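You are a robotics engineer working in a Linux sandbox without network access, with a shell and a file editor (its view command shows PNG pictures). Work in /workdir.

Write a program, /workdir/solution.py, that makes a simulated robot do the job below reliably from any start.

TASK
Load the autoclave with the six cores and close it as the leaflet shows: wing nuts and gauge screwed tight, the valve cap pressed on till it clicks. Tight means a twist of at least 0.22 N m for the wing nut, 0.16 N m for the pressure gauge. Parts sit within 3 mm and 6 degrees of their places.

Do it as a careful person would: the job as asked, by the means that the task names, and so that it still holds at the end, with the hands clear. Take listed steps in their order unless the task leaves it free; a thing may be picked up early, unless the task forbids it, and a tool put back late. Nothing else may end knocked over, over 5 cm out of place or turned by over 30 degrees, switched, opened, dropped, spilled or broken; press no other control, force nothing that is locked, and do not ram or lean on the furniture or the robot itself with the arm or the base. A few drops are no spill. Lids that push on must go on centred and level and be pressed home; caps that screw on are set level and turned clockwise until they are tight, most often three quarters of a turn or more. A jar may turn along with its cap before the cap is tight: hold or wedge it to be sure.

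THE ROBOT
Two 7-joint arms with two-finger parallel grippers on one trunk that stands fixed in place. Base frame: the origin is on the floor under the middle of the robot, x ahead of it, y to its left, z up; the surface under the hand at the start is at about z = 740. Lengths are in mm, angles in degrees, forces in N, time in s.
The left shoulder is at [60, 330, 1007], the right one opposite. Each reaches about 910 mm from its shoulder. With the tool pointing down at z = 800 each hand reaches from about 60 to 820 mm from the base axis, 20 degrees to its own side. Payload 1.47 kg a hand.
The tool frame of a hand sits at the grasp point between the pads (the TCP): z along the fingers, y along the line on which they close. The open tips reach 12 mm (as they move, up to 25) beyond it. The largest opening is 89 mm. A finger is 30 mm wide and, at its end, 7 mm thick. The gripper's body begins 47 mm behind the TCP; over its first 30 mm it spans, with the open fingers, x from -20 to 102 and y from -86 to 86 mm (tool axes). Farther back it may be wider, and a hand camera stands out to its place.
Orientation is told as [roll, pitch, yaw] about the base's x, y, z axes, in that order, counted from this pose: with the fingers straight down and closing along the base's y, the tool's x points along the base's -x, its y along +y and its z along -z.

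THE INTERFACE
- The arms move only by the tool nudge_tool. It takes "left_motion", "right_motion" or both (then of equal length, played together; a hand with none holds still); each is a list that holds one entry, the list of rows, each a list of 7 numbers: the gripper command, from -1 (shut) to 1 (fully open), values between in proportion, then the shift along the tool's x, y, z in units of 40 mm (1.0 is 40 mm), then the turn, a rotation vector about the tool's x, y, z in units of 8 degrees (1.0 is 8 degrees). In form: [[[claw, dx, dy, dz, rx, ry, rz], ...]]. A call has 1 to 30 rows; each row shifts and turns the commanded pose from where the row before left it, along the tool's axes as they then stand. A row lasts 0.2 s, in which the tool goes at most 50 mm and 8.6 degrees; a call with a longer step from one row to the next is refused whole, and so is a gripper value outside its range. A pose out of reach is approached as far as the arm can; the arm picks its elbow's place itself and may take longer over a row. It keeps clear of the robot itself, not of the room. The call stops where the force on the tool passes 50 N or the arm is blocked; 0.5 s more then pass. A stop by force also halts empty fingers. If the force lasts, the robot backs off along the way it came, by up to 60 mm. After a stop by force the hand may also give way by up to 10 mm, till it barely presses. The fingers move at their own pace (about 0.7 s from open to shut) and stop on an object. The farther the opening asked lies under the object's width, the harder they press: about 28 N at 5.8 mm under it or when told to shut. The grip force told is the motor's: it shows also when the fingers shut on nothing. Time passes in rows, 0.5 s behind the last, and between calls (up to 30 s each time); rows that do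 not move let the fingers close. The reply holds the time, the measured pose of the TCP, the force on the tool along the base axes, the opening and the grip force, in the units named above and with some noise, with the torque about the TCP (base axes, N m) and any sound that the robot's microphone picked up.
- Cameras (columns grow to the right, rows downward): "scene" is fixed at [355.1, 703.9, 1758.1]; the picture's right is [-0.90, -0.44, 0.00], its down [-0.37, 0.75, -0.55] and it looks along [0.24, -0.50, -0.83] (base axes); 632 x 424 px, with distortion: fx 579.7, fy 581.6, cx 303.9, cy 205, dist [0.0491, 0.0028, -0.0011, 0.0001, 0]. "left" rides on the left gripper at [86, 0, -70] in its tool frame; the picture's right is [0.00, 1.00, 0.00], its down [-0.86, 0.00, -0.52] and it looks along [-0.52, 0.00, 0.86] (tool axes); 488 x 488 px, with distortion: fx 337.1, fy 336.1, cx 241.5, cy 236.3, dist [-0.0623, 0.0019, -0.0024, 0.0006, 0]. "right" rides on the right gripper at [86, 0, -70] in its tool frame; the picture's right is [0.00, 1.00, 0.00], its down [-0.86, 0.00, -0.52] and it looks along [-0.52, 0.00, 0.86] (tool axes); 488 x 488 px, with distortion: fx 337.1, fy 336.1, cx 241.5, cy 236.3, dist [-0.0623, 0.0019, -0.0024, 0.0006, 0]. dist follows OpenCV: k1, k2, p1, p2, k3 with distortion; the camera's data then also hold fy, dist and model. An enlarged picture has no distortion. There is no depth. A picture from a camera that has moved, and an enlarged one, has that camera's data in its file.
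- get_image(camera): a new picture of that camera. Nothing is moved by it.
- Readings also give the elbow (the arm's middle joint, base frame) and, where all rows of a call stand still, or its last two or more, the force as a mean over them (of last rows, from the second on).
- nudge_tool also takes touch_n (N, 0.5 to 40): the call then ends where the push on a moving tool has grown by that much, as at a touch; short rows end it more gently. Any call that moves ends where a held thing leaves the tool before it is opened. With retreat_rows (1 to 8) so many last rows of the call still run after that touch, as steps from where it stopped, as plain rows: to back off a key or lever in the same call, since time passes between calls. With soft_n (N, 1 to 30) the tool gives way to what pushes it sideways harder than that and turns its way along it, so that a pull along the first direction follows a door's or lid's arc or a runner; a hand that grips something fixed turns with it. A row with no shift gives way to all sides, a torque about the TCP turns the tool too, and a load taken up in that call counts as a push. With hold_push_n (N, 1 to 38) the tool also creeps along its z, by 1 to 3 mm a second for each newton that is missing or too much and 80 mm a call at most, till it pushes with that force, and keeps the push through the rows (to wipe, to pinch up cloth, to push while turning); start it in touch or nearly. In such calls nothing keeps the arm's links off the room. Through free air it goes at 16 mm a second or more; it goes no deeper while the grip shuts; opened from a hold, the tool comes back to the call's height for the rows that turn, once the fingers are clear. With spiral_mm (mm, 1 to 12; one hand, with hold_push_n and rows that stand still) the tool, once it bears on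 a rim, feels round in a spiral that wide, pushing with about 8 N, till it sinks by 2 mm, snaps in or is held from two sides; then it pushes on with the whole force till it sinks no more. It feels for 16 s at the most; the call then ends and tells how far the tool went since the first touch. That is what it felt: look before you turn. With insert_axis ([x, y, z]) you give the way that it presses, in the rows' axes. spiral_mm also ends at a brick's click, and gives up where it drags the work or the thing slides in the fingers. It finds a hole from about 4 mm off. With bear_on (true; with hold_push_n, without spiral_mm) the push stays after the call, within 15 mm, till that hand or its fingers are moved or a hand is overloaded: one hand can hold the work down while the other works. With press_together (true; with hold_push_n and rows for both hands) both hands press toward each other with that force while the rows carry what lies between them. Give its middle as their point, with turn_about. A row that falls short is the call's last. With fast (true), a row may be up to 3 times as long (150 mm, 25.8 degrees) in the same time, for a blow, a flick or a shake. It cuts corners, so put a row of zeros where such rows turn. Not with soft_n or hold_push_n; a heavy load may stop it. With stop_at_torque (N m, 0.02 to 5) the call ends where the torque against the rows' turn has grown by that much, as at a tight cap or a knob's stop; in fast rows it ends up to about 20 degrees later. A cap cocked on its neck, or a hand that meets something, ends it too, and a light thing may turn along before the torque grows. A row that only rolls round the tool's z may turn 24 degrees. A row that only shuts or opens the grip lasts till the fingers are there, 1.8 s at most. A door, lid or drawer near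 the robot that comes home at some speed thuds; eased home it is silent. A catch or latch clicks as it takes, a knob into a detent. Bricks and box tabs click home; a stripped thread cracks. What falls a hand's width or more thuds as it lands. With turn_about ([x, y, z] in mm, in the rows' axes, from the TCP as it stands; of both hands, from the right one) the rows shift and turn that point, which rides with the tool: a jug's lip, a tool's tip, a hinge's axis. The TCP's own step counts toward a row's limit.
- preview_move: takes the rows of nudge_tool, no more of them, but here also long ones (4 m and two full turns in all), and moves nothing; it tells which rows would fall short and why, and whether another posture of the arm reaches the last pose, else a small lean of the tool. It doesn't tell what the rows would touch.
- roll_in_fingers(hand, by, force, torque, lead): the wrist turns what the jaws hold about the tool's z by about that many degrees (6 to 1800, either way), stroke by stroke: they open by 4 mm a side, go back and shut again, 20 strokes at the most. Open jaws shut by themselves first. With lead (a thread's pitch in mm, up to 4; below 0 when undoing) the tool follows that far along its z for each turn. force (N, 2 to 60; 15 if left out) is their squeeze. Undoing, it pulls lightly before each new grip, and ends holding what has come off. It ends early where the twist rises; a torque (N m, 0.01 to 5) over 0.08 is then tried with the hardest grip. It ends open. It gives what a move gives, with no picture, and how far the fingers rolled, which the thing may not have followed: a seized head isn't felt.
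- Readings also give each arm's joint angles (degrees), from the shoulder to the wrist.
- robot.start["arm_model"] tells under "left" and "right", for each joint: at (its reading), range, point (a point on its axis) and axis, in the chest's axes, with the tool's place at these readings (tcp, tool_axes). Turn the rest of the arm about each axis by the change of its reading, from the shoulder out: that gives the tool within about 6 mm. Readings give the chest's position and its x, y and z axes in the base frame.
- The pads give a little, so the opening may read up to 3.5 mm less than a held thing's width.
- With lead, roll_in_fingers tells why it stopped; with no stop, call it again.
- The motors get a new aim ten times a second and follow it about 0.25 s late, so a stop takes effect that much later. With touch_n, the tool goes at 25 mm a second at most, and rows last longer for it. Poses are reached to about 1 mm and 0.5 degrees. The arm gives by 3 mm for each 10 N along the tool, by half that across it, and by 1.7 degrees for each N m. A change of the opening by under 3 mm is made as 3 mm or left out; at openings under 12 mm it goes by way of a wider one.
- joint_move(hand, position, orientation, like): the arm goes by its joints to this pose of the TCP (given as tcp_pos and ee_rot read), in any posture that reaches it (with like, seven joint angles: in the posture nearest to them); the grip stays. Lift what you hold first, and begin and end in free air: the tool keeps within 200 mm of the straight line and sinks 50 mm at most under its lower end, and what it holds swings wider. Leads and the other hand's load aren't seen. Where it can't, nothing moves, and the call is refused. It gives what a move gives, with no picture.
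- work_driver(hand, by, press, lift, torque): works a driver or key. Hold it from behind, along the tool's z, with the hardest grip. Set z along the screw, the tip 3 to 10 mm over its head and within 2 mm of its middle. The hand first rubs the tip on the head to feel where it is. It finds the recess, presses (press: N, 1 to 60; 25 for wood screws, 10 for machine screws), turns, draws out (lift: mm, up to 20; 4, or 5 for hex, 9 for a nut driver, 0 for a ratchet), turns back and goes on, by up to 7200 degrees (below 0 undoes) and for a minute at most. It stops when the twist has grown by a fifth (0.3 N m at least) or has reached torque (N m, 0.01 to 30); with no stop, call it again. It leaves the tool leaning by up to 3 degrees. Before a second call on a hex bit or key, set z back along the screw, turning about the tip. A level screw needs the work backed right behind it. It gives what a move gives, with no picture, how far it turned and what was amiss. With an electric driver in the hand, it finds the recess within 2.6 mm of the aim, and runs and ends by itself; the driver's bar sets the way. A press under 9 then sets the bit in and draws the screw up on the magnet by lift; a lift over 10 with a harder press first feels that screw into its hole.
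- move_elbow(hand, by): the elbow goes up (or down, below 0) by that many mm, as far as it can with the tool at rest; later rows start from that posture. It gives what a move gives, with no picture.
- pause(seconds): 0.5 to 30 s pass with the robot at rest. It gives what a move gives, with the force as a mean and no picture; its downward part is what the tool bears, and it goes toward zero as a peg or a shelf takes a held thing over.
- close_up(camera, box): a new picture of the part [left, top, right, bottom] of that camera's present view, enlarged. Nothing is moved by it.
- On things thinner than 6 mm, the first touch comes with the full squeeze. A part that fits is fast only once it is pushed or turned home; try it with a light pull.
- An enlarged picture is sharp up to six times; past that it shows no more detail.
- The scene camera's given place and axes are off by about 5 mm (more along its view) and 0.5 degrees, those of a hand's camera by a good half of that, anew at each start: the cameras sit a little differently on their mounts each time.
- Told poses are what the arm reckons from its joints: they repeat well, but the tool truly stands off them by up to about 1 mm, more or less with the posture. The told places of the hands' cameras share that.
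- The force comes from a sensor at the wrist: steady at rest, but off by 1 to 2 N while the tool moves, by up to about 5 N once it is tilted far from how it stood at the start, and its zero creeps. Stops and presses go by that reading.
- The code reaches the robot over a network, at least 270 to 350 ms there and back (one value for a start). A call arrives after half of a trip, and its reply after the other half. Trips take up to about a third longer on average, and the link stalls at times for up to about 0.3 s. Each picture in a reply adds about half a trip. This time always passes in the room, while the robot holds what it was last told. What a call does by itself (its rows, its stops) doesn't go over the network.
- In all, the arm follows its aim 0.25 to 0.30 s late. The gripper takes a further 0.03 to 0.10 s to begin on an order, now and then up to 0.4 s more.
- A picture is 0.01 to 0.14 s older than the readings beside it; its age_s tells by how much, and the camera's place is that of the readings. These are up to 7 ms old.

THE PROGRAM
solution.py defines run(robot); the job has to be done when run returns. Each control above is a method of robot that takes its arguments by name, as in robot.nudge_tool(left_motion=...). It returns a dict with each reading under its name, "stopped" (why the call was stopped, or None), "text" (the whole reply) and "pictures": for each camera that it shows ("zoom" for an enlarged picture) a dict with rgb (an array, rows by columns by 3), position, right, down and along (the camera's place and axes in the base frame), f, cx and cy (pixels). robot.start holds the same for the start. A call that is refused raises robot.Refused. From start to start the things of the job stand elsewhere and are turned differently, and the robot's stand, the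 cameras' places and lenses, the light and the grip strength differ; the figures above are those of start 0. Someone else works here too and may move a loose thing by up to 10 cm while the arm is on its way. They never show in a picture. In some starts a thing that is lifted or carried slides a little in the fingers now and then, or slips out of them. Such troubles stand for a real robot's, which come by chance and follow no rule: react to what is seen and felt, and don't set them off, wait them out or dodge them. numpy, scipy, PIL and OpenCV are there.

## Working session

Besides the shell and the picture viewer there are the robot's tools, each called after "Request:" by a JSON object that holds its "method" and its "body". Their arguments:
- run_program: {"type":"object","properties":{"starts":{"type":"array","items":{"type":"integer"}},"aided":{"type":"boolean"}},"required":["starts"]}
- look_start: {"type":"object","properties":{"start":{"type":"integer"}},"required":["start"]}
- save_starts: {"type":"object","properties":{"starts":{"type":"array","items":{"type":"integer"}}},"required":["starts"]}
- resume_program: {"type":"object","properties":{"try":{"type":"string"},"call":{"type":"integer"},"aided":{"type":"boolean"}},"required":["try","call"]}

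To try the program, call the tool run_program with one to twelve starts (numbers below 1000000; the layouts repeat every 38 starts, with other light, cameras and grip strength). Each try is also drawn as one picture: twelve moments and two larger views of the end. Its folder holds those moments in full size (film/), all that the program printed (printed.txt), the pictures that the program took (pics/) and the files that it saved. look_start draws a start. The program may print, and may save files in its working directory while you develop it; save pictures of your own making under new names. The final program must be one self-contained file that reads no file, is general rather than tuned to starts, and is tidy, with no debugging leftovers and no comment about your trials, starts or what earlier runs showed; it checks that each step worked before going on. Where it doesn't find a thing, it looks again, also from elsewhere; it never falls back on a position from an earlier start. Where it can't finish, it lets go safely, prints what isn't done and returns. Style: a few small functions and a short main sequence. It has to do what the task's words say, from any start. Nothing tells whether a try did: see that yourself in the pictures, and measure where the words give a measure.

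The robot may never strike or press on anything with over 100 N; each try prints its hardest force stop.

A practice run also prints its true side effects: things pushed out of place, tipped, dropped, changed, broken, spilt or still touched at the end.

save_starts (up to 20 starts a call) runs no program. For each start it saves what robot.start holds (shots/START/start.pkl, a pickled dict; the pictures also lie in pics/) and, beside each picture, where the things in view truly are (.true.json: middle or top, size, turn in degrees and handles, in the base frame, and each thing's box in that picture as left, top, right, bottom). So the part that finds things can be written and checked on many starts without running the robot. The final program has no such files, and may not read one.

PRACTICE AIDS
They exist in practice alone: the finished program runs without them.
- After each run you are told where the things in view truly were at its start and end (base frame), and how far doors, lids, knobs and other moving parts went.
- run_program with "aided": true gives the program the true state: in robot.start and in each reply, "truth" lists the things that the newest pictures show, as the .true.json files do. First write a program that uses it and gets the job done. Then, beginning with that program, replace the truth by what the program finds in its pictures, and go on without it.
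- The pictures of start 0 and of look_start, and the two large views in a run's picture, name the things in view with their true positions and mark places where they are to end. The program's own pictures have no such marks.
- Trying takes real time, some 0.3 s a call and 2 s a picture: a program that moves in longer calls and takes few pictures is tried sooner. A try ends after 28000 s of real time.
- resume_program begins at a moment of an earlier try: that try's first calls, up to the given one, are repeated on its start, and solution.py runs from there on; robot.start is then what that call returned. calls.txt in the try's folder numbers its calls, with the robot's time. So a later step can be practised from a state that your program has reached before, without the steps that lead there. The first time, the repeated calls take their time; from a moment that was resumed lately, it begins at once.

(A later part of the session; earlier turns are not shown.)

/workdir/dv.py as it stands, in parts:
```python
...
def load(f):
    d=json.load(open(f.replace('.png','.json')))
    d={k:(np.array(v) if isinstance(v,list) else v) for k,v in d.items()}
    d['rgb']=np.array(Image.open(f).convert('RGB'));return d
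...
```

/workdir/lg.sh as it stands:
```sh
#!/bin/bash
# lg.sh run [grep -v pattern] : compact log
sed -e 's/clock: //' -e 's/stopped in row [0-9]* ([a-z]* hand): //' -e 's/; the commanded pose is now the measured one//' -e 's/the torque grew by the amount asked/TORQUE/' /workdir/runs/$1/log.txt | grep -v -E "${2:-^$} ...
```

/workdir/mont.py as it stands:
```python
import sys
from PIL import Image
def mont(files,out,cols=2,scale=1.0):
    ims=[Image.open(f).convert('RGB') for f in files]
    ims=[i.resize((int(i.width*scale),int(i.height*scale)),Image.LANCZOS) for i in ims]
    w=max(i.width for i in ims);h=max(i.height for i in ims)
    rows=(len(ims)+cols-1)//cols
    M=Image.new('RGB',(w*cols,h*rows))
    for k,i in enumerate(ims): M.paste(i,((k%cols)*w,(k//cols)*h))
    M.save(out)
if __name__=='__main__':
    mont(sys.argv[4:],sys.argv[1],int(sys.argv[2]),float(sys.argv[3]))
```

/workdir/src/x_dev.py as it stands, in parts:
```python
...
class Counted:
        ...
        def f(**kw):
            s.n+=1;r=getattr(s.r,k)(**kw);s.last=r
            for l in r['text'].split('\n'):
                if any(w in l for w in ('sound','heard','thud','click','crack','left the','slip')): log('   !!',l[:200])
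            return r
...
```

```bash
cd /workdir && ./lg.sh 039_start3 ' off|steer|twist|creep|crept|level' 260 | awk '($1>=917 && $1<=1097)' | cut -c1-250; ls runs/039_start3/*.jpg | sed 's/.*\///' | tr '\n' ' ' | cut -c1-3000
```

```text
 917   stroke 55 z 19.00 left [643.7 -37.2 898.8 sl179.6@-44 hx-10.7] err [0.  0.1 0. ] w 4.9 F [-0.31 -0.22 -0.12] T [0.05 0.03 0.4 ] 3370.9
 917   screwed wing nut True [46.5 -46.8 19.0 sl0.0@0 hx-11.5] to go 0
 923 inspect gauge [ 724.85 -142.08  751.  ] score 0.83 [694.1 -121.3 751.0 sl90.0@-30 hx60.0]
 926   fit [694.3 -120.2 751.0 sl89.8@-32 hx58.0] 0.8
 926 plan gauge right cost 0.48 of 100 relay [525.0 190.0 751.0 sl90.0@123 hx-146.7] tool [731.1 -139.0 763.7 sl179.8@-32 hx-68.0] in part [3.5 12.6 41.1 sl90.0@-90 hx-180.0]
 929   hover [694.4 -120.1 751.0 sl89.6@-32 hx58.0] 0.86
 933     miss [0.35 1.11 0.2 ]
 934   shut right [732.1 -137.9 764.8 sl179.9@67 hx-67.9] err [0.95 1.01 1.  ] w 49.0 F [-0.56  2.44  3.18] T [-0.37 -0.01  0.  ] 3410.2
 938     firm [-33.8 23.8 14.9 sl92.1@-31 hx-121.3] 0.92 slid [-33.7 24.3 14.4 sl91.1@-32 hx-122.0] 0.97
 938   in hand [-30.6 28.2 13.7 sl90.2@-36 hx-125.9] -> [-33.8 23.8 14.9 sl92.1@-31 hx-121.3] 0.92
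 941     firm [-33.7 23.4 15.0 sl92.3@-31 hx-121.4] 0.92 slid [-33.7 23.9 14.5 sl91.2@-32 hx-122.1] 0.99
 941   in hand [-33.8 23.8 14.9 sl92.1@-31 hx-121.3] -> [-33.7 23.4 15.0 sl92.3@-31 hx-121.4] 0.92
 944     miss [-0.44  0.31  6.68]
 944   set: rise -0.9 gap 3.7 part [524.7 190.5 754.8 sl90.2@164 hx-106.4] goal [525.0 190.0 751.0 sl90.0@163 hx-106.7] right [484.2 200.4 768.1 sl177.0@-52 hx132.2] err [0. 0. 0.] w 49.0 F [-0.3  2.1  1.5] T [-0.29 -0.07  0.  ] 3437.8 TOUCH
 953 inspect gauge [491.   200.22 751.  ] score 0.83 [524.3 189.0 751.0 sl90.0@165 hx-105.0]
 956   fit [525.8 188.7 750.3 sl89.8@166 hx-104.4] 0.8
 956 plan gauge right cost 1.45 of 285 direct tool [479.3 200.6 768.2 sl145.2@-14 hx-14.4] in part [0.0 -17.7 48.0 sl125.0@90 hx-90.0]
 961   hover [525.8 190.8 750.1 sl89.3@167 hx-103.5] 0.74
 965     miss [0.45 0.22 0.39]
 966   shut right [479.7 202.5 769.0 sl145.0@-14 hx-14.7] err [0.45 0.32 0.69] w 50.2 F [-0.46  2.51  1.84] T [-0.26  0.11 -0.2 ] 3488.2
 968    !! heard: thud
 968    !! the held thing left the tool
 968 BLOCKED [ 32.   46.2  35.6  74.7 -50.2  69.1  98.6] right [503.6 174.3 878.0 sl158.4@-20 hx-20.6] err [0. 0. 0.] w 0.0 F [-0.4  2.7  1.5] T [-0.34  0.03 -0.13] 3491.8 heard: thud the held thing left the tool
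 969 TROUBLE the hand's move was cut short
 976   pot [598.8 9.8 840.5 sl0.1@143 hx0.1] 0.91
 980   pot [598.6 9.8 840.1 sl0.1@152 hx0.2] 0.93
 980   check gauge [0.4 -3.0 47.4 sl0.0@-68 hx33.7] seat [0.0 0.0 44.5 sl0.0@0 hx0.0] 0.24
 980     empty 0
 984 inspect gauge [504.3 174.1 877.7] score 0.49 [507.6 264.9 751.0 sl90.0@165 hx-105.0]
 987 inspect gauge [473.3 274.1 751. ] score 0.63 [468.3 267.1 740.0 sl0.0@0 hx0.0]
 990   fit [467.2 267.3 737.1 sl0.1@-36 hx164.1] 0.37
 993 inspect gauge [526.65 333.18 775.5 ] score 0.5 [461.6 259.2 740.0 sl0.0@0 hx15.0]
 996 inspect gauge [461.65 259.18 775.5 ] score 0.62 [469.6 268.2 740.0 sl0.0@0 hx0.0]
 999   fit [468.1 264.4 743.2 sl0.1@108 hx159.4] 0.37
1004 inspect gauge [ 359.43 -402.66  775.5 ] score 0.29 [345.4 -453.7 740.0 sl0.0@0 hx90.0]
1007 inspect gauge [ 345.43 -453.66  775.5 ] score 0.32 [343.4 -504.7 740.0 sl0.0@0 hx90.0]
1010   fit [345.6 -508.0 748.6 sl9.4@111 hx85.7] 0.42
1013 inspect gauge [ 580.25 -121.11  775.5 ] score 0.09 [460.3 -53.1 740.0 sl0.0@0 hx90.0]
1050 inspect gauge [478.41 269.1  751.  ] score 0.63 [468.4 268.1 740.0 sl0.0@0 hx0.0]
1053   fit [467.5 267.9 736.5 sl0.2@84 hx3.0] 0.43
1056 inspect gauge [562.04 334.68 775.5 ] score 0.49 [459.0 258.7 740.0 sl0.0@0 hx15.0]
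1059 inspect gauge [459.04 258.68 775.5 ] score 0.63 [469.0 268.7 740.0 sl0.0@0 hx0.0]
1062   fit [467.5 264.7 742.7 sl0.1@-6 hx178.6] 0.4
1065 inspect gauge [610.04 168.68 775.5 ] score 0 False
1068 inspect gauge [423.56 650.51 775.5 ] score 0.38 [401.6 714.5 740.0 sl0.0@0 hx105.0]
1071 inspect gauge [401.56 714.51 775.5 ] score 0.52 [440.6 715.5 740.0 sl0.0@0 hx0.0]
1074   fit [442.4 715.4 738.4 sl0.1@-113 hx5.0] 0.47
1074 plan gauge left cost 0.02 of 110 direct tool [442.4 715.4 796.5 sl180.0@0 hx-85.0] in part [0.0 0.0 58.1 sl180.0@0 hx-90.0]
1077   hover [441.7 715.2 738.5 sl0.3@-32 hx5.5] 0.21
1077 TROUBLE the gauge has moved
1084   pot [597.6 8.8 840.2 sl0.1@134 hx-0.0] 0.95
1088   pot [598.5 8.0 839.8 sl0.1@132 hx-0.1] 0.94
1088   check gauge [-1.2 0.6 49.0 sl0.2@-111 hx160.2] seat [0.0 0.0 44.5 sl0.0@0 hx0.0] 0.32
1088     empty 0
1091 inspect gauge [441.8 714.8 853.5] score 0.54 [469.8 715.8 740.0 sl0.0@0 hx0.0]
1094   fit [458.9 708.9 741.2 sl19.4@18 hx0.1] 0.52
1094 plan gauge left cost 0.22 of 140 direct tool [477.2 715.0 799.9 sl160.6@-162 hx92.0] in part [1.2 0.4 61.8 sl180.0@-30 hx-90.0]
1097   hover [459.6 708.5 741.2 sl19.3@22 hx3.2] 0.23
1097 TROUBLE the gauge has moved
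0039_look_wingnut.jpg 0044_hover_wingnut.jpg 0052_hand_wingnut.jpg 0068_look_wingnut.jpg 0071_hover_wingnut.jpg 0091_check0_wingnut.jpg 0091_check1_wingnut.jpg 0094_none_wingnut.jpg 0105_look_wingnut.jpg 0110_hover_wingnut.jpg 0120_hand_wingnut.jpg 0126_hand_wingnut.jpg 0132_hand_wingnut.jpg 0148_check0_wingnut.jpg 0148_check1_wingnut.jpg 0198_look_wingnut.jpg 0215_check0_wingnut.jpg 0215_check1_wingnut.jpg 0221_look_wingnut.jpg 0237_check0_wingnut.jpg 0237_check1_wingnut.jpg 0243_look_wingnut.jpg 0259_check0_wingnut.jpg 0259_check1_wingnut.jpg 0266_look_wingnut.jpg 0271_hover_wingnut.jpg 0279_hand_wingnut.jpg 0296_look_wingnut.jpg 0301_hover_wingnut.jpg 0310_hand_wingnut.jpg 0325_look_wingnut.jpg 0330_hover_wingnut.jpg 0339_hand_wingnut.jpg 0355_check0_wingnut.jpg 0355_check1_wingnut.jpg 0400_none_wingnut.jpg 0409_look_wingnut.jpg 0427_check0_wingnut.jpg 0427_check1_wingnut.jpg 0433_look_wingnut.jpg 0436_hover_wingnut.jpg 0445_hand_wingnut.jpg 0448_hand_wingnut.jpg 0469_look_wingnut.jpg 0485_check0_wingnut.jpg 0485_check1_wingnut.jpg 0492_look_wingnut.jpg 0495_hover_wingnut.jpg 0505_hand_wingnut.jpg 0508_hand_wingnut.jpg 0526_look_wingnut.jpg 0531_hover_wingnut.jpg 0539_hand_wingnut.jpg 0556_check0_wingnut.jpg 0556_check1_wingnut.jpg 0614_look_wingnut.jpg 0619_hover_wingnut.jpg 0628_hand_wingnut.jpg 0645_check0_wingnut.jpg 0645_check1_wingnut.jpg 0926_look_gauge.jpg 0929_hover_gauge.jpg 0938_hand_gauge.jpg 0941_hand_gauge.jpg 0956_look_gauge.jpg 0961_hover_gauge.jpg 0980_check0_gauge.jpg 0980_check1_gauge.jpg 0990_look_gauge.jpg 0999_look_gauge.jpg 1010_look_gauge.jpg 1013_none_gauge.jpg 1053_look_gauge.jpg 1062_look_gauge.jpg 1065_none_gauge.jpg 1074_look_gauge.jpg 1077_hover_gauge.jpg 1088_check0_gauge.jpg 1088_check1_gauge.jpg 1094_look_gauge.jpg 1097_hover_gauge.jpg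 1108_check0_gauge.jpg 1108_check1_gauge.jpg 1114_look_gauge.jpg 1117_hover_gauge.jpg 1128_check0_gauge.jpg 1128_check1_gauge.jpg 1134_look_gauge.jpg 1137_hover_gauge.jpg 
```

```bash
cd /workdir/runs/039_start3 && rm -f ../../v/a.png && python3 ../../mont.py ../../v/a.png 3 0.65 0956_look_gauge.jpg 0961_hover_gauge.jpg 0990_look_gauge.jpg 0999_look_gauge.jpg 1010_look_gauge.jpg 1074_look_gauge.jpg
```

```text
(no output)
```

View /workdir/v/a.png

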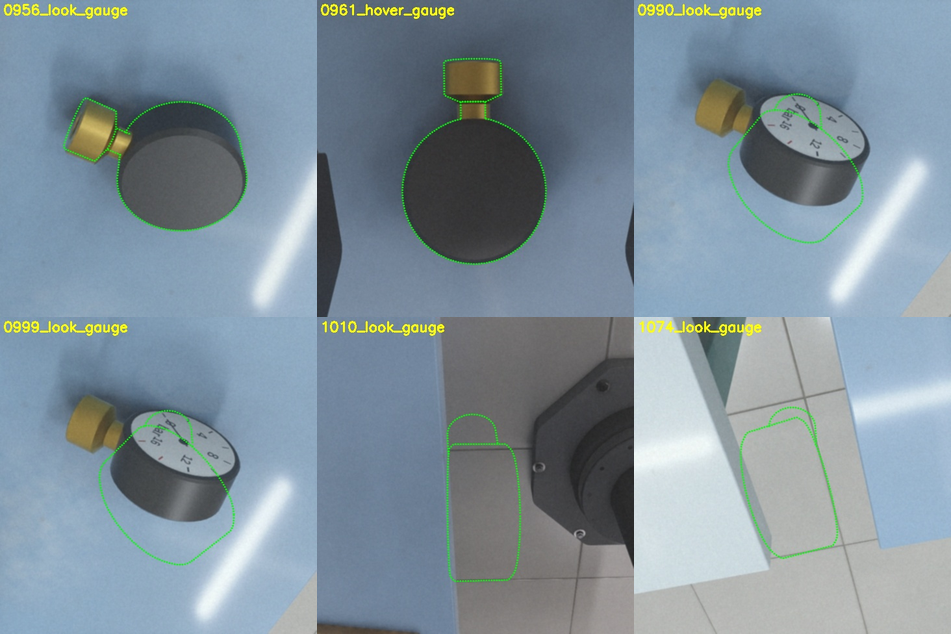

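```bash
cd /workdir && for f in $(grep -l "left the tool" runs/*/log.txt); do echo $f; grep -E "shut |left the tool" $f | grep -B1 -A1 -E "!!.*left the tool" | grep -v '^--' | sed -e 's/err.*w / w /' -e 's/F \[.*\] //' | cut -c1-150; done; echo; cat runs/0[23]*/log.txt | awk '/inspect/{k=$3; sc=$0; sub(/.*score /,"",sc); sub(/ .*/,"",sc)} /  fit /{s[k]=s[k]" "sc"/"$NF} END{for(k in s) print k,s[k]}' | cut -c1-900
```

```text
runs/026_start0/log.txt
  29 shut left [501.3 13.0 906.0 sl179.9@106 hx-74.4]  w 4.4 clock: 552.4
  62    !! stopped in row 4 (left hand): the held thing left the tool; the commanded pose is now the measured one
  94   shut right [604.9 -112.9 768.8 sl145.0@80 hx79.7]  w 50.0 clock: 688.6
runs/027_start0/log.txt
  79 shut right [501.2 14.0 908.2 sl179.6@-66 hx127.8]  w 0.0 clock: 694.4
  80    !! stopped in row 7 (right hand): the held thing left the tool; the commanded pose is now the measured one
  80 turn13 total 2288 right [500.7 13.9 908.2 sl179.7@-113 hx112.2]  w the measured one
runs/029_start1/log.txt
  83   shut right [511.1 -424.6 769.5 sl145.2@173 hx-7.9]  w 38.0 clock: 133.6
  85    !! stopped in row 5 (right hand): the held thing left the tool; the commanded pose is now the measured one
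  85 BLOCKED right [551.2 -383.2 863.6 sl157.9@178 hx-2.2]  w the measured one
runs/030_start3/log.txt
 598   shut right [428.2 42.1 771.1 sl145.3@68 hx68.5]  w 37.6 clock: 1122.3
 600    !! stopped in row 4 (right hand): the held thing left the tool; the commanded pose is now the measured one
 600 BLOCKED right [441.1 47.3 867.1 sl151.4@73 hx73.4]  w the measured one
runs/031_start5/log.txt
 168   shut left [364.7 234.4 779.5 sl170.2@-121 hx-122.4]  w 27.5 clock: 273.8
 170    !! stopped in row 8 (left hand): the held thing left the tool; the commanded pose is now the measured one
 170 BLOCKED left [452.0 101.3 868.3 sl170.4@-119 hx-120.2]  w the measured one
runs/033_start10/log.txt
 911   shut right [514.2 -208.6 769.2 sl144.4@-47 hx-47.2]  w 37.6 clock: 1691.5
 920    !! stopped in row 3 (right hand): the held thing left the tool; the commanded pose is now the measured one
 920 BLOCKED [-46.9  45.3  69.6 104.9  -0.6  68.1  74.6] right [515.5 -119.2 910.8 sl137.4@124 hx-53.6]  w the measured one
runs/034_start0/log.txt
 137    !! stopped in row 3 (left hand): the held thing left the tool; the commanded pose is now the measured one
 155    !! stopped in row 3 (left hand): the held thing left the tool; the commanded pose is now the measured one
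 185    !! stopped in row 3 (left hand): the held thing left the tool; the commanded pose is now the measured one
 202    !! stopped in row 3 (left hand): the held thing left the tool; the commanded pose is now the measured one
 218    !! stopped in row 3 (left hand): the held thing left the tool; the commanded pose is now the measured one
 247    !! stopped in row 1 (left hand): the held thing left the tool; the commanded pose is now the measured one
 263    !! stopped in row 3 (left hand): the held thing left the tool; the commanded pose is now the measured one
 278    !! stopped in row 3 (left hand): the held thing left the tool; the commanded pose is now the measured one
 292    !! stopped in row 3 (left hand): the held thing left the tool; the commanded pose is now the measured one
 307    !! stopped in row 3 (left hand): the held thing left the tool; the commanded pose is now the measured one
 325    !! stopped in row 3 (left hand): the held thing left the tool; the commanded pose is now the measured one
 371    !! stopped in row 1 (left hand): the held thing left the tool; the commanded pose is now the measured one
runs/034_start8/log.txt
 131    !! stopped in row 1 (left hand): the held thing left the tool; the commanded pose is now the measured one
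 162    !! stopped in row 1 (left hand): the held thing left the tool; the commanded pose is now the measured one
 180    !! stopped in row 3 (left hand): the held thing left the tool; the commanded pose is now the measured one
 194    !! stopped in row 3 (left hand): the held thing left the tool; the commanded pose is now the measured one
 229    !! stopped in row 3 (left hand): the held thing left the tool; the commanded pose is now the measured one
 244    !! stopped in row 3 (left hand): the held thing left the tool; the commanded pose is now the measured one
 277    !! stopped in row 3 (left hand): the held thing left the tool; the commanded pose is now the measured one
 324    !! stopped in row 3 (left hand): the held thing left the tool; the commanded pose is now the measured one
 339    !! stopped in row 2 (left hand): the held thing left the tool; the commanded pose is now the measured one
 370    !! stopped in row 3 (left hand): the held thing left the tool; the commanded pose is now the measured one
 388    !! stopped in row 3 (left hand): the held thing left the tool; the commanded pose is now the measured one
 404    !! stopped in row 3 (left hand): the held thing left the tool; the commanded pose is now the measured one
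runs/036_start44/log.txt
 156   shut left [783.7 83.2 786.3 sl169.2@-15 hx-14.0]  w 0.0 clock: 243.7
 157    !! stopped in row 1 (left hand): the held thing left the tool; the commanded pose is now the measured one
runs/038_start3/log.txt
 763   shut left [502.3 185.8 769.4 sl162.4@-108 hx-109.7]  w 22.0 clock: 1375.7
 765    !! stopped in row 6 (left hand): the held thing left the tool; the commanded pose is now the measured one
 765 BLOCKED [ 22.6   7.4  -3.8 126.7   1.4  46.2 -91.6] left [499.6 178.6 860.9 sl179.5@-131 hx-109.3]  w the measured one
runs/039_start3/log.txt
  77   shut left [502.7 196.8 767.6 sl171.3@-145 hx120.9]  w 38.0 clock: 1415.5
  79    !! stopped in row 7 (left hand): the held thing left the tool; the commanded pose is now the measured one
  79 BLOCKED [ 42.3  14.7 -25.1 116.8   2.9  59.4 107.9] left [503.8 193.6 861.9 sl169.7@141 hx91.8]  w the measured one
 966   shut right [479.7 202.5 769.0 sl145.0@-14 hx-14.7]  w 50.2 clock: 3488.2
 968    !! stopped in row 5 (right hand): the held thing left the tool; the commanded pose is now the measured one
 968 BLOCKED [ 32.   46.2  35.6  74.7 -50.2  69.1  98.6] right [503.6 174.3 878.0 sl158.4@-20 hx-20.6]  w the measured one

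gauge  0.82/0.81 0.82/0.87 0.82/0.85 0.82/0.85 0.79/0.85 0.79/0.87 0.78/0.85 0.83/0.8 0.83/0.8 0.63/0.37 0.62/0.37 0.32/0.42 0.63/0.43 0.63/0.4 0.52/0.47 0.54/0.52 0.58/0.54 0.59/0.47
core  0.93/0.84 0.92/0.86 0.93/0.86 0.93/0.88 0.93/0.85 0.93/0.86 0.93/0.86 0.93/0.81 0.93/0.86 0.93/0.79 0.93/0.76 0.92/0.78 0.93/0.88 0.92/0.78 0.93/0.87 0.93/0.75 0.92/0.77 0.92/0.82 0.94/0.77 0.93/0.76 0.92/0.77 0.92/0.76 0.47/0.29 0.52/0.16 0.5/0.25 0.48/0.42 0.51/0.39 0.93/0.75 0.93/0.78 0.93/0.76 0.92/0.78 0.91/0.84 0.92/0.8 0.9/0.79 0.92/0.79 0.94/0.86 0.93/0.78 0.82/0.87 0.91/0.71 0.93/0.74 0.92/0.76 0.92/0.78 0.91/0.77 0.92/0.76 0.93/0.79 0.93/0.81 0.93/0.79 0.93/0.8 0.94/0.77 0.93/0.78 0.93/0.77 0.92/0.84 0.93/0.79 0.93/0.7 0.93/0.74 0.92/0.88 0.92/0.73 0.85/0.86 0.9/0.83 0.92/0.86 0.92/0.88 0.92/0.89 0.91/0.84 0.91/0.87 0.9/0.86 0.93/0.88 0.89/0.86 0.89/0.85 0.88/0.86 0.89/0.87 0.92/0.88 0.91/0.87 0.92/0.89 0.92/0.88 0.89/0.89 0.93/0.89 0.9/0.86 0.91/0.86 0.91/0.88 0.92/0.87 0.91/0.9 0.92/0.88 0.91/0.92 0.92/0.91 0.92/0.9 0.92/0.89 0.93/0.88 0.91/0.86 0.91/0.91 0.93/0.89 0.93
shelf  0.94/0.75 0.94/0.76 0.95/0.74 0.94/0.72 0.95/0.79 0.95/0.77 0.94/0.75 0.94/0.68
washer  0.88/0.58 0.79/0.6 0.85/0.6 0.86/0.84 0.85/0.74 0.87/0.76 0.86/0.81 0.86/0.8 0.85/0.87 0.88/0.82 0.87/0.85 0.88/0.79 0.88/0.75 0.89/0.77 0.89/0.76 0.88/0.78 0.86/0.81 0.85/0.82 0.88/0.8 0.87/0.82 0.87/0.95 0.88/0.91 0.86/0.93 0.86/0.95 0.9/0.94 0.89/0.95 0.9/0.93 0.9/0.94
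lid  0.89/0.81 0.88/0.81 0.86/0.73 0.89/0.77 0.8/0.58 0.79/0.57 0.78/0.77 0.86/0.75 0.82/0.76
wing  0.82/0.86 0.82/0.84 0.83/0.84 0.82/0.85 0.81/0.91 0.83/0.87 0.81/0.76 0.79/0.77 0.82/0.85 0.8/0.87 0.81/0.87 0.81/0.89 0.81/0.88 0.75/0.94 0.79/0.87 0.77/0.82 0.78/0.85 0.82/0.73 0.78/0.89 0.82/0.89 0.77/0.76 0.83/0.92 0.81/0.84 0.82/0.9 0.77/0.81 0.8/0.84 0.76/0.89 0.81/0.84 0.8/0.95 0.77/0.89 0.75/0.92 0.8/0.9 0.77/0.88 0.74/0.93 0.81/0.84 0.74/0.85 0.77/0.88 0.77/0.88 0.75/0.85 0.81/0.87 0.76/0.91 0.8/0.87 0.8/0.85 0.77/0.92 0.83/0.83 0.78/0.93 0.8/0.89 0.8/0.77 0.77/0.89 0.81/0.81 0.81/0.76 0.76/0.84 0.77/0.85 0.82/0.89 0.81/0.87 0.79/0.88 0.78/0.92 0.81/0.77 0.81/0.77 0.8/0.74 0.8/0.73 0.81/0.76 0.8/0.78 0.77/0.89 0.76/0.87 0.76/0.91 0.76/0.93 0.79/0.73 0.81/0.76 0.8/0.72 0.77/0.9 0.75/0.91 0.8/0.74 0.8/0.74 0.8/0.74 0.81/0.72 0.79/0.78 0.77/0.89 0.77/0.9 0.76/0.91 0.81/0.75 0.81/0.7 0.77/0.92 0.8/0.69 0.76/0.88 0.8/0.74 0.8/0.68 0.81/0.71 0.82/0.71 0.75/0.89 0.82/0.87 0.78/0.
carrier  0.95/0.52 0.95/0.52 0.94/0.75 0.95/0.73 0.94/0.8 0.94/0.79 0.96/0.77 0.95/0.78 0.94/0.72 0.95/0.78 0.95/0.78 0.95/0.74 0.95/0.77 0.95/0.69 0.94/0.73 0.95/0.69 0.94/0.69 0.94/0.67 0.95/0.67 0.95/0.72 0.95/0.76
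seal  0.72/0.79 0.71/0.82 0.72/0.87 0.72/0.84 0.73/0.8 0.72/0.8 0.73/0.83
valve  0.9/0.8 0.9/0.81
```

```bash
cd /workdir/runs/039_start3 && rm -f ../../v/a.png && python3 ../../mont.py ../../v/a.png 4 0.5 0198_look* 0221_look* 0243_look* 0266_look* 0409_look* 0433_look* 0469_look* 0492_look* 0325_look* 0526_look* 0614_look* 0105_look*; cd ../..; ./lg.sh 039_start3 ' off|steer|twist|creep|crept|level' 200 | grep -E "  fit|inspect|on it|dragged" | awk '$1>190 && $1<620' | sed -e 's/err.*F/F/' | cut -c1-130
```

```text
 194 inspect wing nut [ 371.9  -297.01  748.  ] score 0.8 [384.5 -297.8 748.0 sl90.0@165 hx-105.0]
 198   fit [384.4 -299.5 748.4 sl90.3@159 hx-110.9] 0.86
 203   on it right [378.4 -294.2 784.2 sl155.4@100 hx-79.8] F [-0.1  1.3  1.1] T [-0.21 -0.03 -0.01] 1703.1 TOUCH
 204   dragged right [388.7 -234.3 773.1 sl155.4@100 hx-79.8] F [0.  1.5 0.8] T [-0.26 -0.02  0.  ] 1707.3
 218 inspect wing nut [ 388.7 -234.3  773.1] score 0.73 [388.3 -279.1 748.0 sl90.0@165 hx-105.0]
 221   fit [388.0 -280.7 748.5 sl90.2@159 hx-110.8] 0.92
 225   on it right [379.0 -279.1 783.7 sl155.0@-160 hx20.2] F [0.  1.  1.8] T [-0.13 -0.08  0.03] 1757.0 TOUCH
 226   dragged right [389.8 -220.7 778.6 sl155.0@-160 hx20.2] F [0.  1.6 0.9] T [-0.22 -0.06  0.07] 1761.0
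 240 inspect wing nut [ 389.8 -220.7  778.6] score 0.67 [382.3 -253.2 748.0 sl90.0@150 hx-120.0]
 243   fit [383.1 -250.8 752.4 sl113.3@158 hx-114.3] 0.61
 247   on it right [374.5 -250.5 783.8 sl155.0@-161 hx19.6] F [-0.3  1.2  1.1] T [-0.16 -0.09  0.05] 1809.5 TOUCH
 248   dragged right [385.4 -191.3 783.5 sl155.0@-160 hx19.6] F [-0.5 -0.8  4.9] T [-0.19 -0.1   0.03] 1813.7
 262 inspect wing nut [ 385.4 -191.3  783.5] score 0.76 [395.9 -194.8 748.0 sl90.0@150 hx-120.0]
 266   fit [397.9 -191.7 748.6 sl91.0@158 hx-111.9] 0.93
 292 inspect wing nut [434.72 -84.05 748.  ] score 0.81 [433.7 -94.0 748.0 sl90.0@90 hx180.0]
 296   fit [433.6 -94.1 748.1 sl90.2@91 hx-178.6] 0.87
 321 inspect wing nut [437.49 -75.69 753.12] score 0.55 [434.5 -81.7 740.0 sl0.0@0 hx150.0]
 325   fit [435.0 -81.8 740.2 sl0.5@171 hx150.0] 0.9
 400 inspect wing nut [ 371.9  -297.01  748.  ] score 0 False
 405 inspect wing nut [495.04  30.82 748.  ] score 0.69 [481.3 24.1 748.0 sl90.0@45 hx135.0]
 409   fit [481.3 24.1 748.4 sl91.1@43 hx133.4] 0.75
 415   on it left [476.8 25.5 779.9 sl179.9@-25 hx-159.9] F [-0.2  0.5  0.5] T [0.02 0.   0.02] 2220.8 TOUCH
 416   dragged left [447.9 75.3 779.4 sl179.4@-25 hx-160.1] F [ 0.7 -2.2  5.4] T [ 0.02 -0.06  0.01] 2224.8
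 430 inspect wing nut [447.9  75.3 779.4] score 0.75 [455.2 69.6 748.0 sl90.0@45 hx135.0]
 433   fit [455.2 68.8 747.0 sl91.0@46 hx136.1] 0.87
 461 inspect wing nut [437.49  -0.69 753.12] score 0.61 [482.0 82.8 748.0 sl90.0@60 hx150.0]
 466 inspect wing nut [487.49  92.31 748.  ] score 0.77 [481.0 82.8 748.0 sl90.0@60 hx150.0]
 469   fit [481.8 81.4 747.0 sl90.9@62 hx151.9] 0.86
 473   on it left [476.1 83.0 779.5 sl179.7@-52 hx19.9] F [0.  0.4 0.4] T [0.01 0.02 0.02] 2353.2 TOUCH
 474   dragged left [447.9 133.1 779.0 sl179.3@-36 hx19.9] F [ 1.3 -1.6  5.3] T [ 0.   -0.1  -0.01] 2357.1
 488 inspect wing nut [447.9 133.1 779. ] score 0.8 [461.4 124.6 748.0 sl90.0@60 hx150.0]
 492   fit [462.3 123.2 747.3 sl91.3@64 hx154.3] 0.84
 520 inspect wing nut [437.49 -30.69 753.12] score 0.55 [435.5 -34.7 740.0 sl0.0@0 hx150.0]
 526   fit [436.0 -34.6 740.7 sl0.4@179 hx150.1] 0.89
 603 inspect wing nut [495.04  30.82 748.  ] score 0.52 [434.0 -6.2 740.0 sl0.0@0 hx150.0]
 608 inspect wing nut [434.04  -6.18 750.95] score 0.53 [436.0 -3.2 740.0 sl0.0@0 hx150.0]
 614   fit [435.9 -2.9 740.5 sl0.2@-15 hx149.6] 0.87
```

View /workdir/v/a.png

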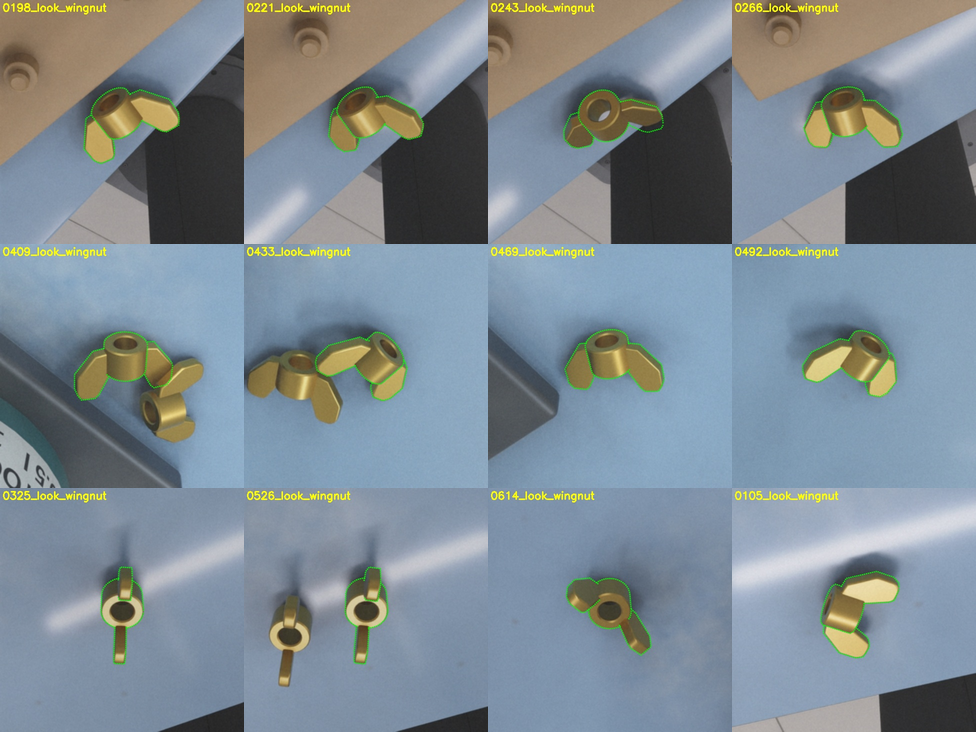

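```bash
cd /workdir && cat > /tmp/m.py <<'EOF'
import pickle,glob,cv2,numpy as np
ims=[]
for r in ['038_start3','038_start4','033_start10','031_start5','035_start1','037_start44']:
    fs=sorted(glob.glob(f'runs/{r}/bench*.pkl'),key=lambda f:int(f.split('bench')[-1][:-4]))
    if not fs: continue
    D=pickle.load(open(fs[0],'rb'));g=D['ground']
    im=np.zeros(g.shape+(3,),np.uint8);im[g==740]=(200,150,100);im[g==748]=(60,120,180);im[D['bulky']]=(90,90,90)
    bare=cv2.morphologyEx(np.uint8(g<750),cv2.MORPH_OPEN,cv2.getStructuringElement(2,(17,17)))
    n,l,st,_=cv2.connectedComponentsWithStats(bare);k=1+st[1:,4].argmax()
    h=cv2.convexHull(cv2.findNonZero(np.uint8(l==k)));cv2.polylines(im,[h],True,(0,255,0),3)
    print(r,D['pot'][:2,3],'x',h[:,0,1].min()+150,h[:,0,1].max()+150,'y',h[:,0,0].min()-750,h[:,0,0].max()-750)
    ims.append(cv2.resize(im[::-1,::-1],None,fx=1/3,fy=1/3,interpolation=cv2.INTER_AREA))
cv2.imwrite('v/a.png',np.vstack([np.hstack(ims[i:i+2]) for i in range(0,len(ims)-1,2)]))
EOF
rm -f v/a.png; python3 /tmp/m.py
```

```text
038_start3 [598.19455041   8.52410066] x 298 1082 y -713 726
038_start4 [598.16261114   9.97854163] x 301 1079 y -708 722
033_start10 [547.39335906 -38.7704094 ] x 276 1029 y -733 687
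031_start5 [496.43380943 -89.2712307 ] x 254 979 y -750 637
035_start1 [647.16051571 -40.41845995] x 400 1099 y -750 686
037_start44 [597.1500316  -38.68542343] x 311 1082 y -750 680
```

View /workdir/v/a.png

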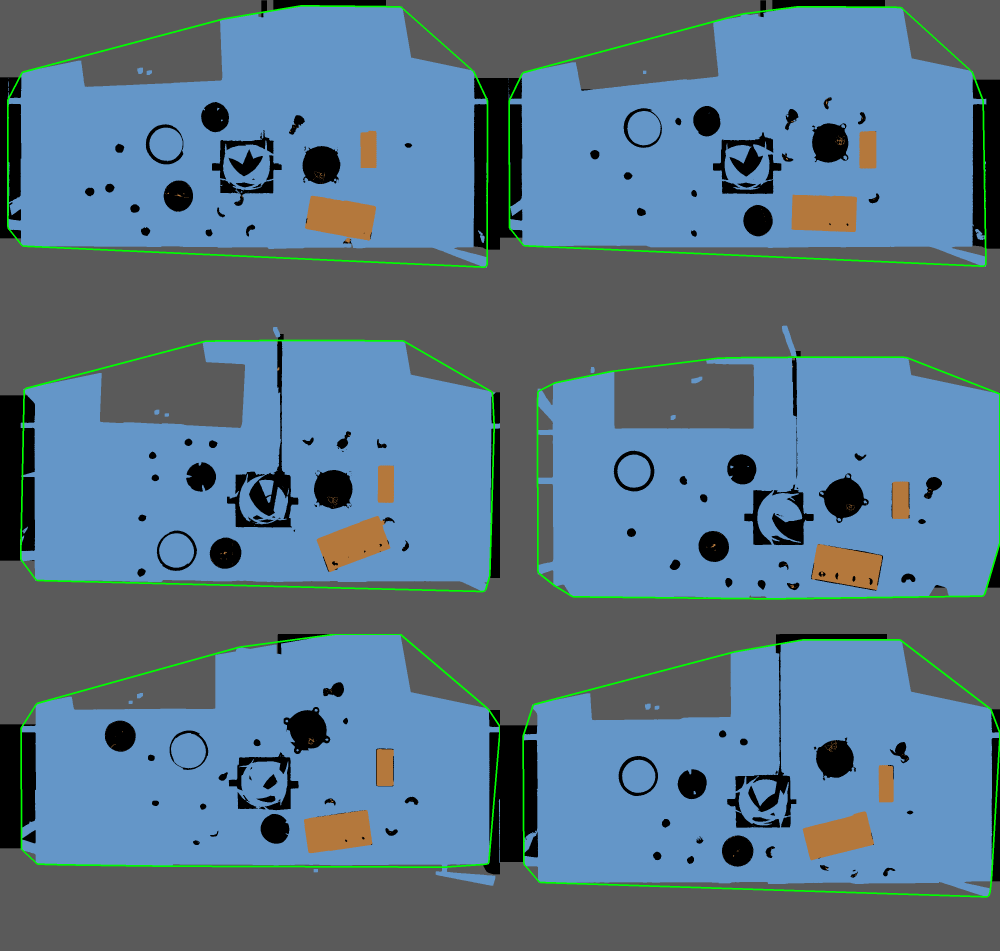

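```bash
cd /workdir && ./lg.sh 039_start3 ' off|steer|level|miss' 260 | awk '($1>=688 && $1<=796)' | sed -E -e 's/(left|right) \[[^]]*\] err \[[^]]*\]//' | cut -c1-120 | awk '{if($2=="twist"){printf " tw%s", $(NF-1)} else if ($2=="creep"){printf "\n%s creep", $1} else if ($2=="crept") {printf " left%s",$3} else printf "\n%s",$0}'
```

```text
 left-9
 695   stroke 25 z 19.12  w 4.6 F [ 0.1  0.  -0.2] T [0.05 0.05 0.06] 2885.7 left146 left121 left96 left71 left46 left21
704 creep tw0.18] tw0.25] tw0.27] tw0.26] left-1
 708   stroke 172 z 19.00  w 4.9 F [-2.    0.76  2.31] T [0.04 0.08 0.26] 2945.1
711 creep tw0.22] tw0.23] tw0.27] tw0.29] left174
716 creep tw0.25] tw0.28] tw0.29] tw0.29] left170
721 creep tw0.25] tw0.32] tw0.31] tw0.35] left165
726 creep tw0.25] tw0.33] tw0.32] tw] left161
731 creep tw0.28] tw0.31] tw0.36] tw0.37] left157
736 creep tw0.29] tw0.34] tw0.35] tw0.37] left153
741 creep tw0.29] tw0.33] tw0.37] tw0.41]
 745   stroke 28 z 19.00  w 4.9 F [-0.15 -0.28 -0.19] T [0.03 0.03 0.41] 3001.0
 745   screwed wing nut True [46.3 46.9 19.0 sl0.0@0 hx-134.3] to go 0 left64 left39 left14 left-11
 756   stroke 100 z 19.00  w 4.6 F [-0.7  3.8  0.7] T [-0.03  0.11  0.17] 3039.3 left144
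760 creep tw] tw0.22] tw0.24] tw0.22] left129
765 creep tw0.21] tw0.21] tw0.23] tw0.22] left124
770 creep tw0.21] tw0.23] tw0.28] tw0.25] left120
775 creep tw] tw0.23] tw0.26] tw0.27] left116
780 creep tw0.21] tw0.23] tw0.28] tw0.27] left112
785 creep tw0.19] tw0.25] tw0.27] tw0.29] left108
790 creep tw0.21] tw0.29] tw0.29] tw0.32] left104
795 creep tw0.44]
 796   stroke 65 z 19.00  w 4.9 F [-0.22  0.04 -0.15] T [0.   0.03 0.44] 3108.7
 796   screwed wing nut True [-46.9 -46.5 19.0 sl0.0@0 hx-13.3] to go 0
```

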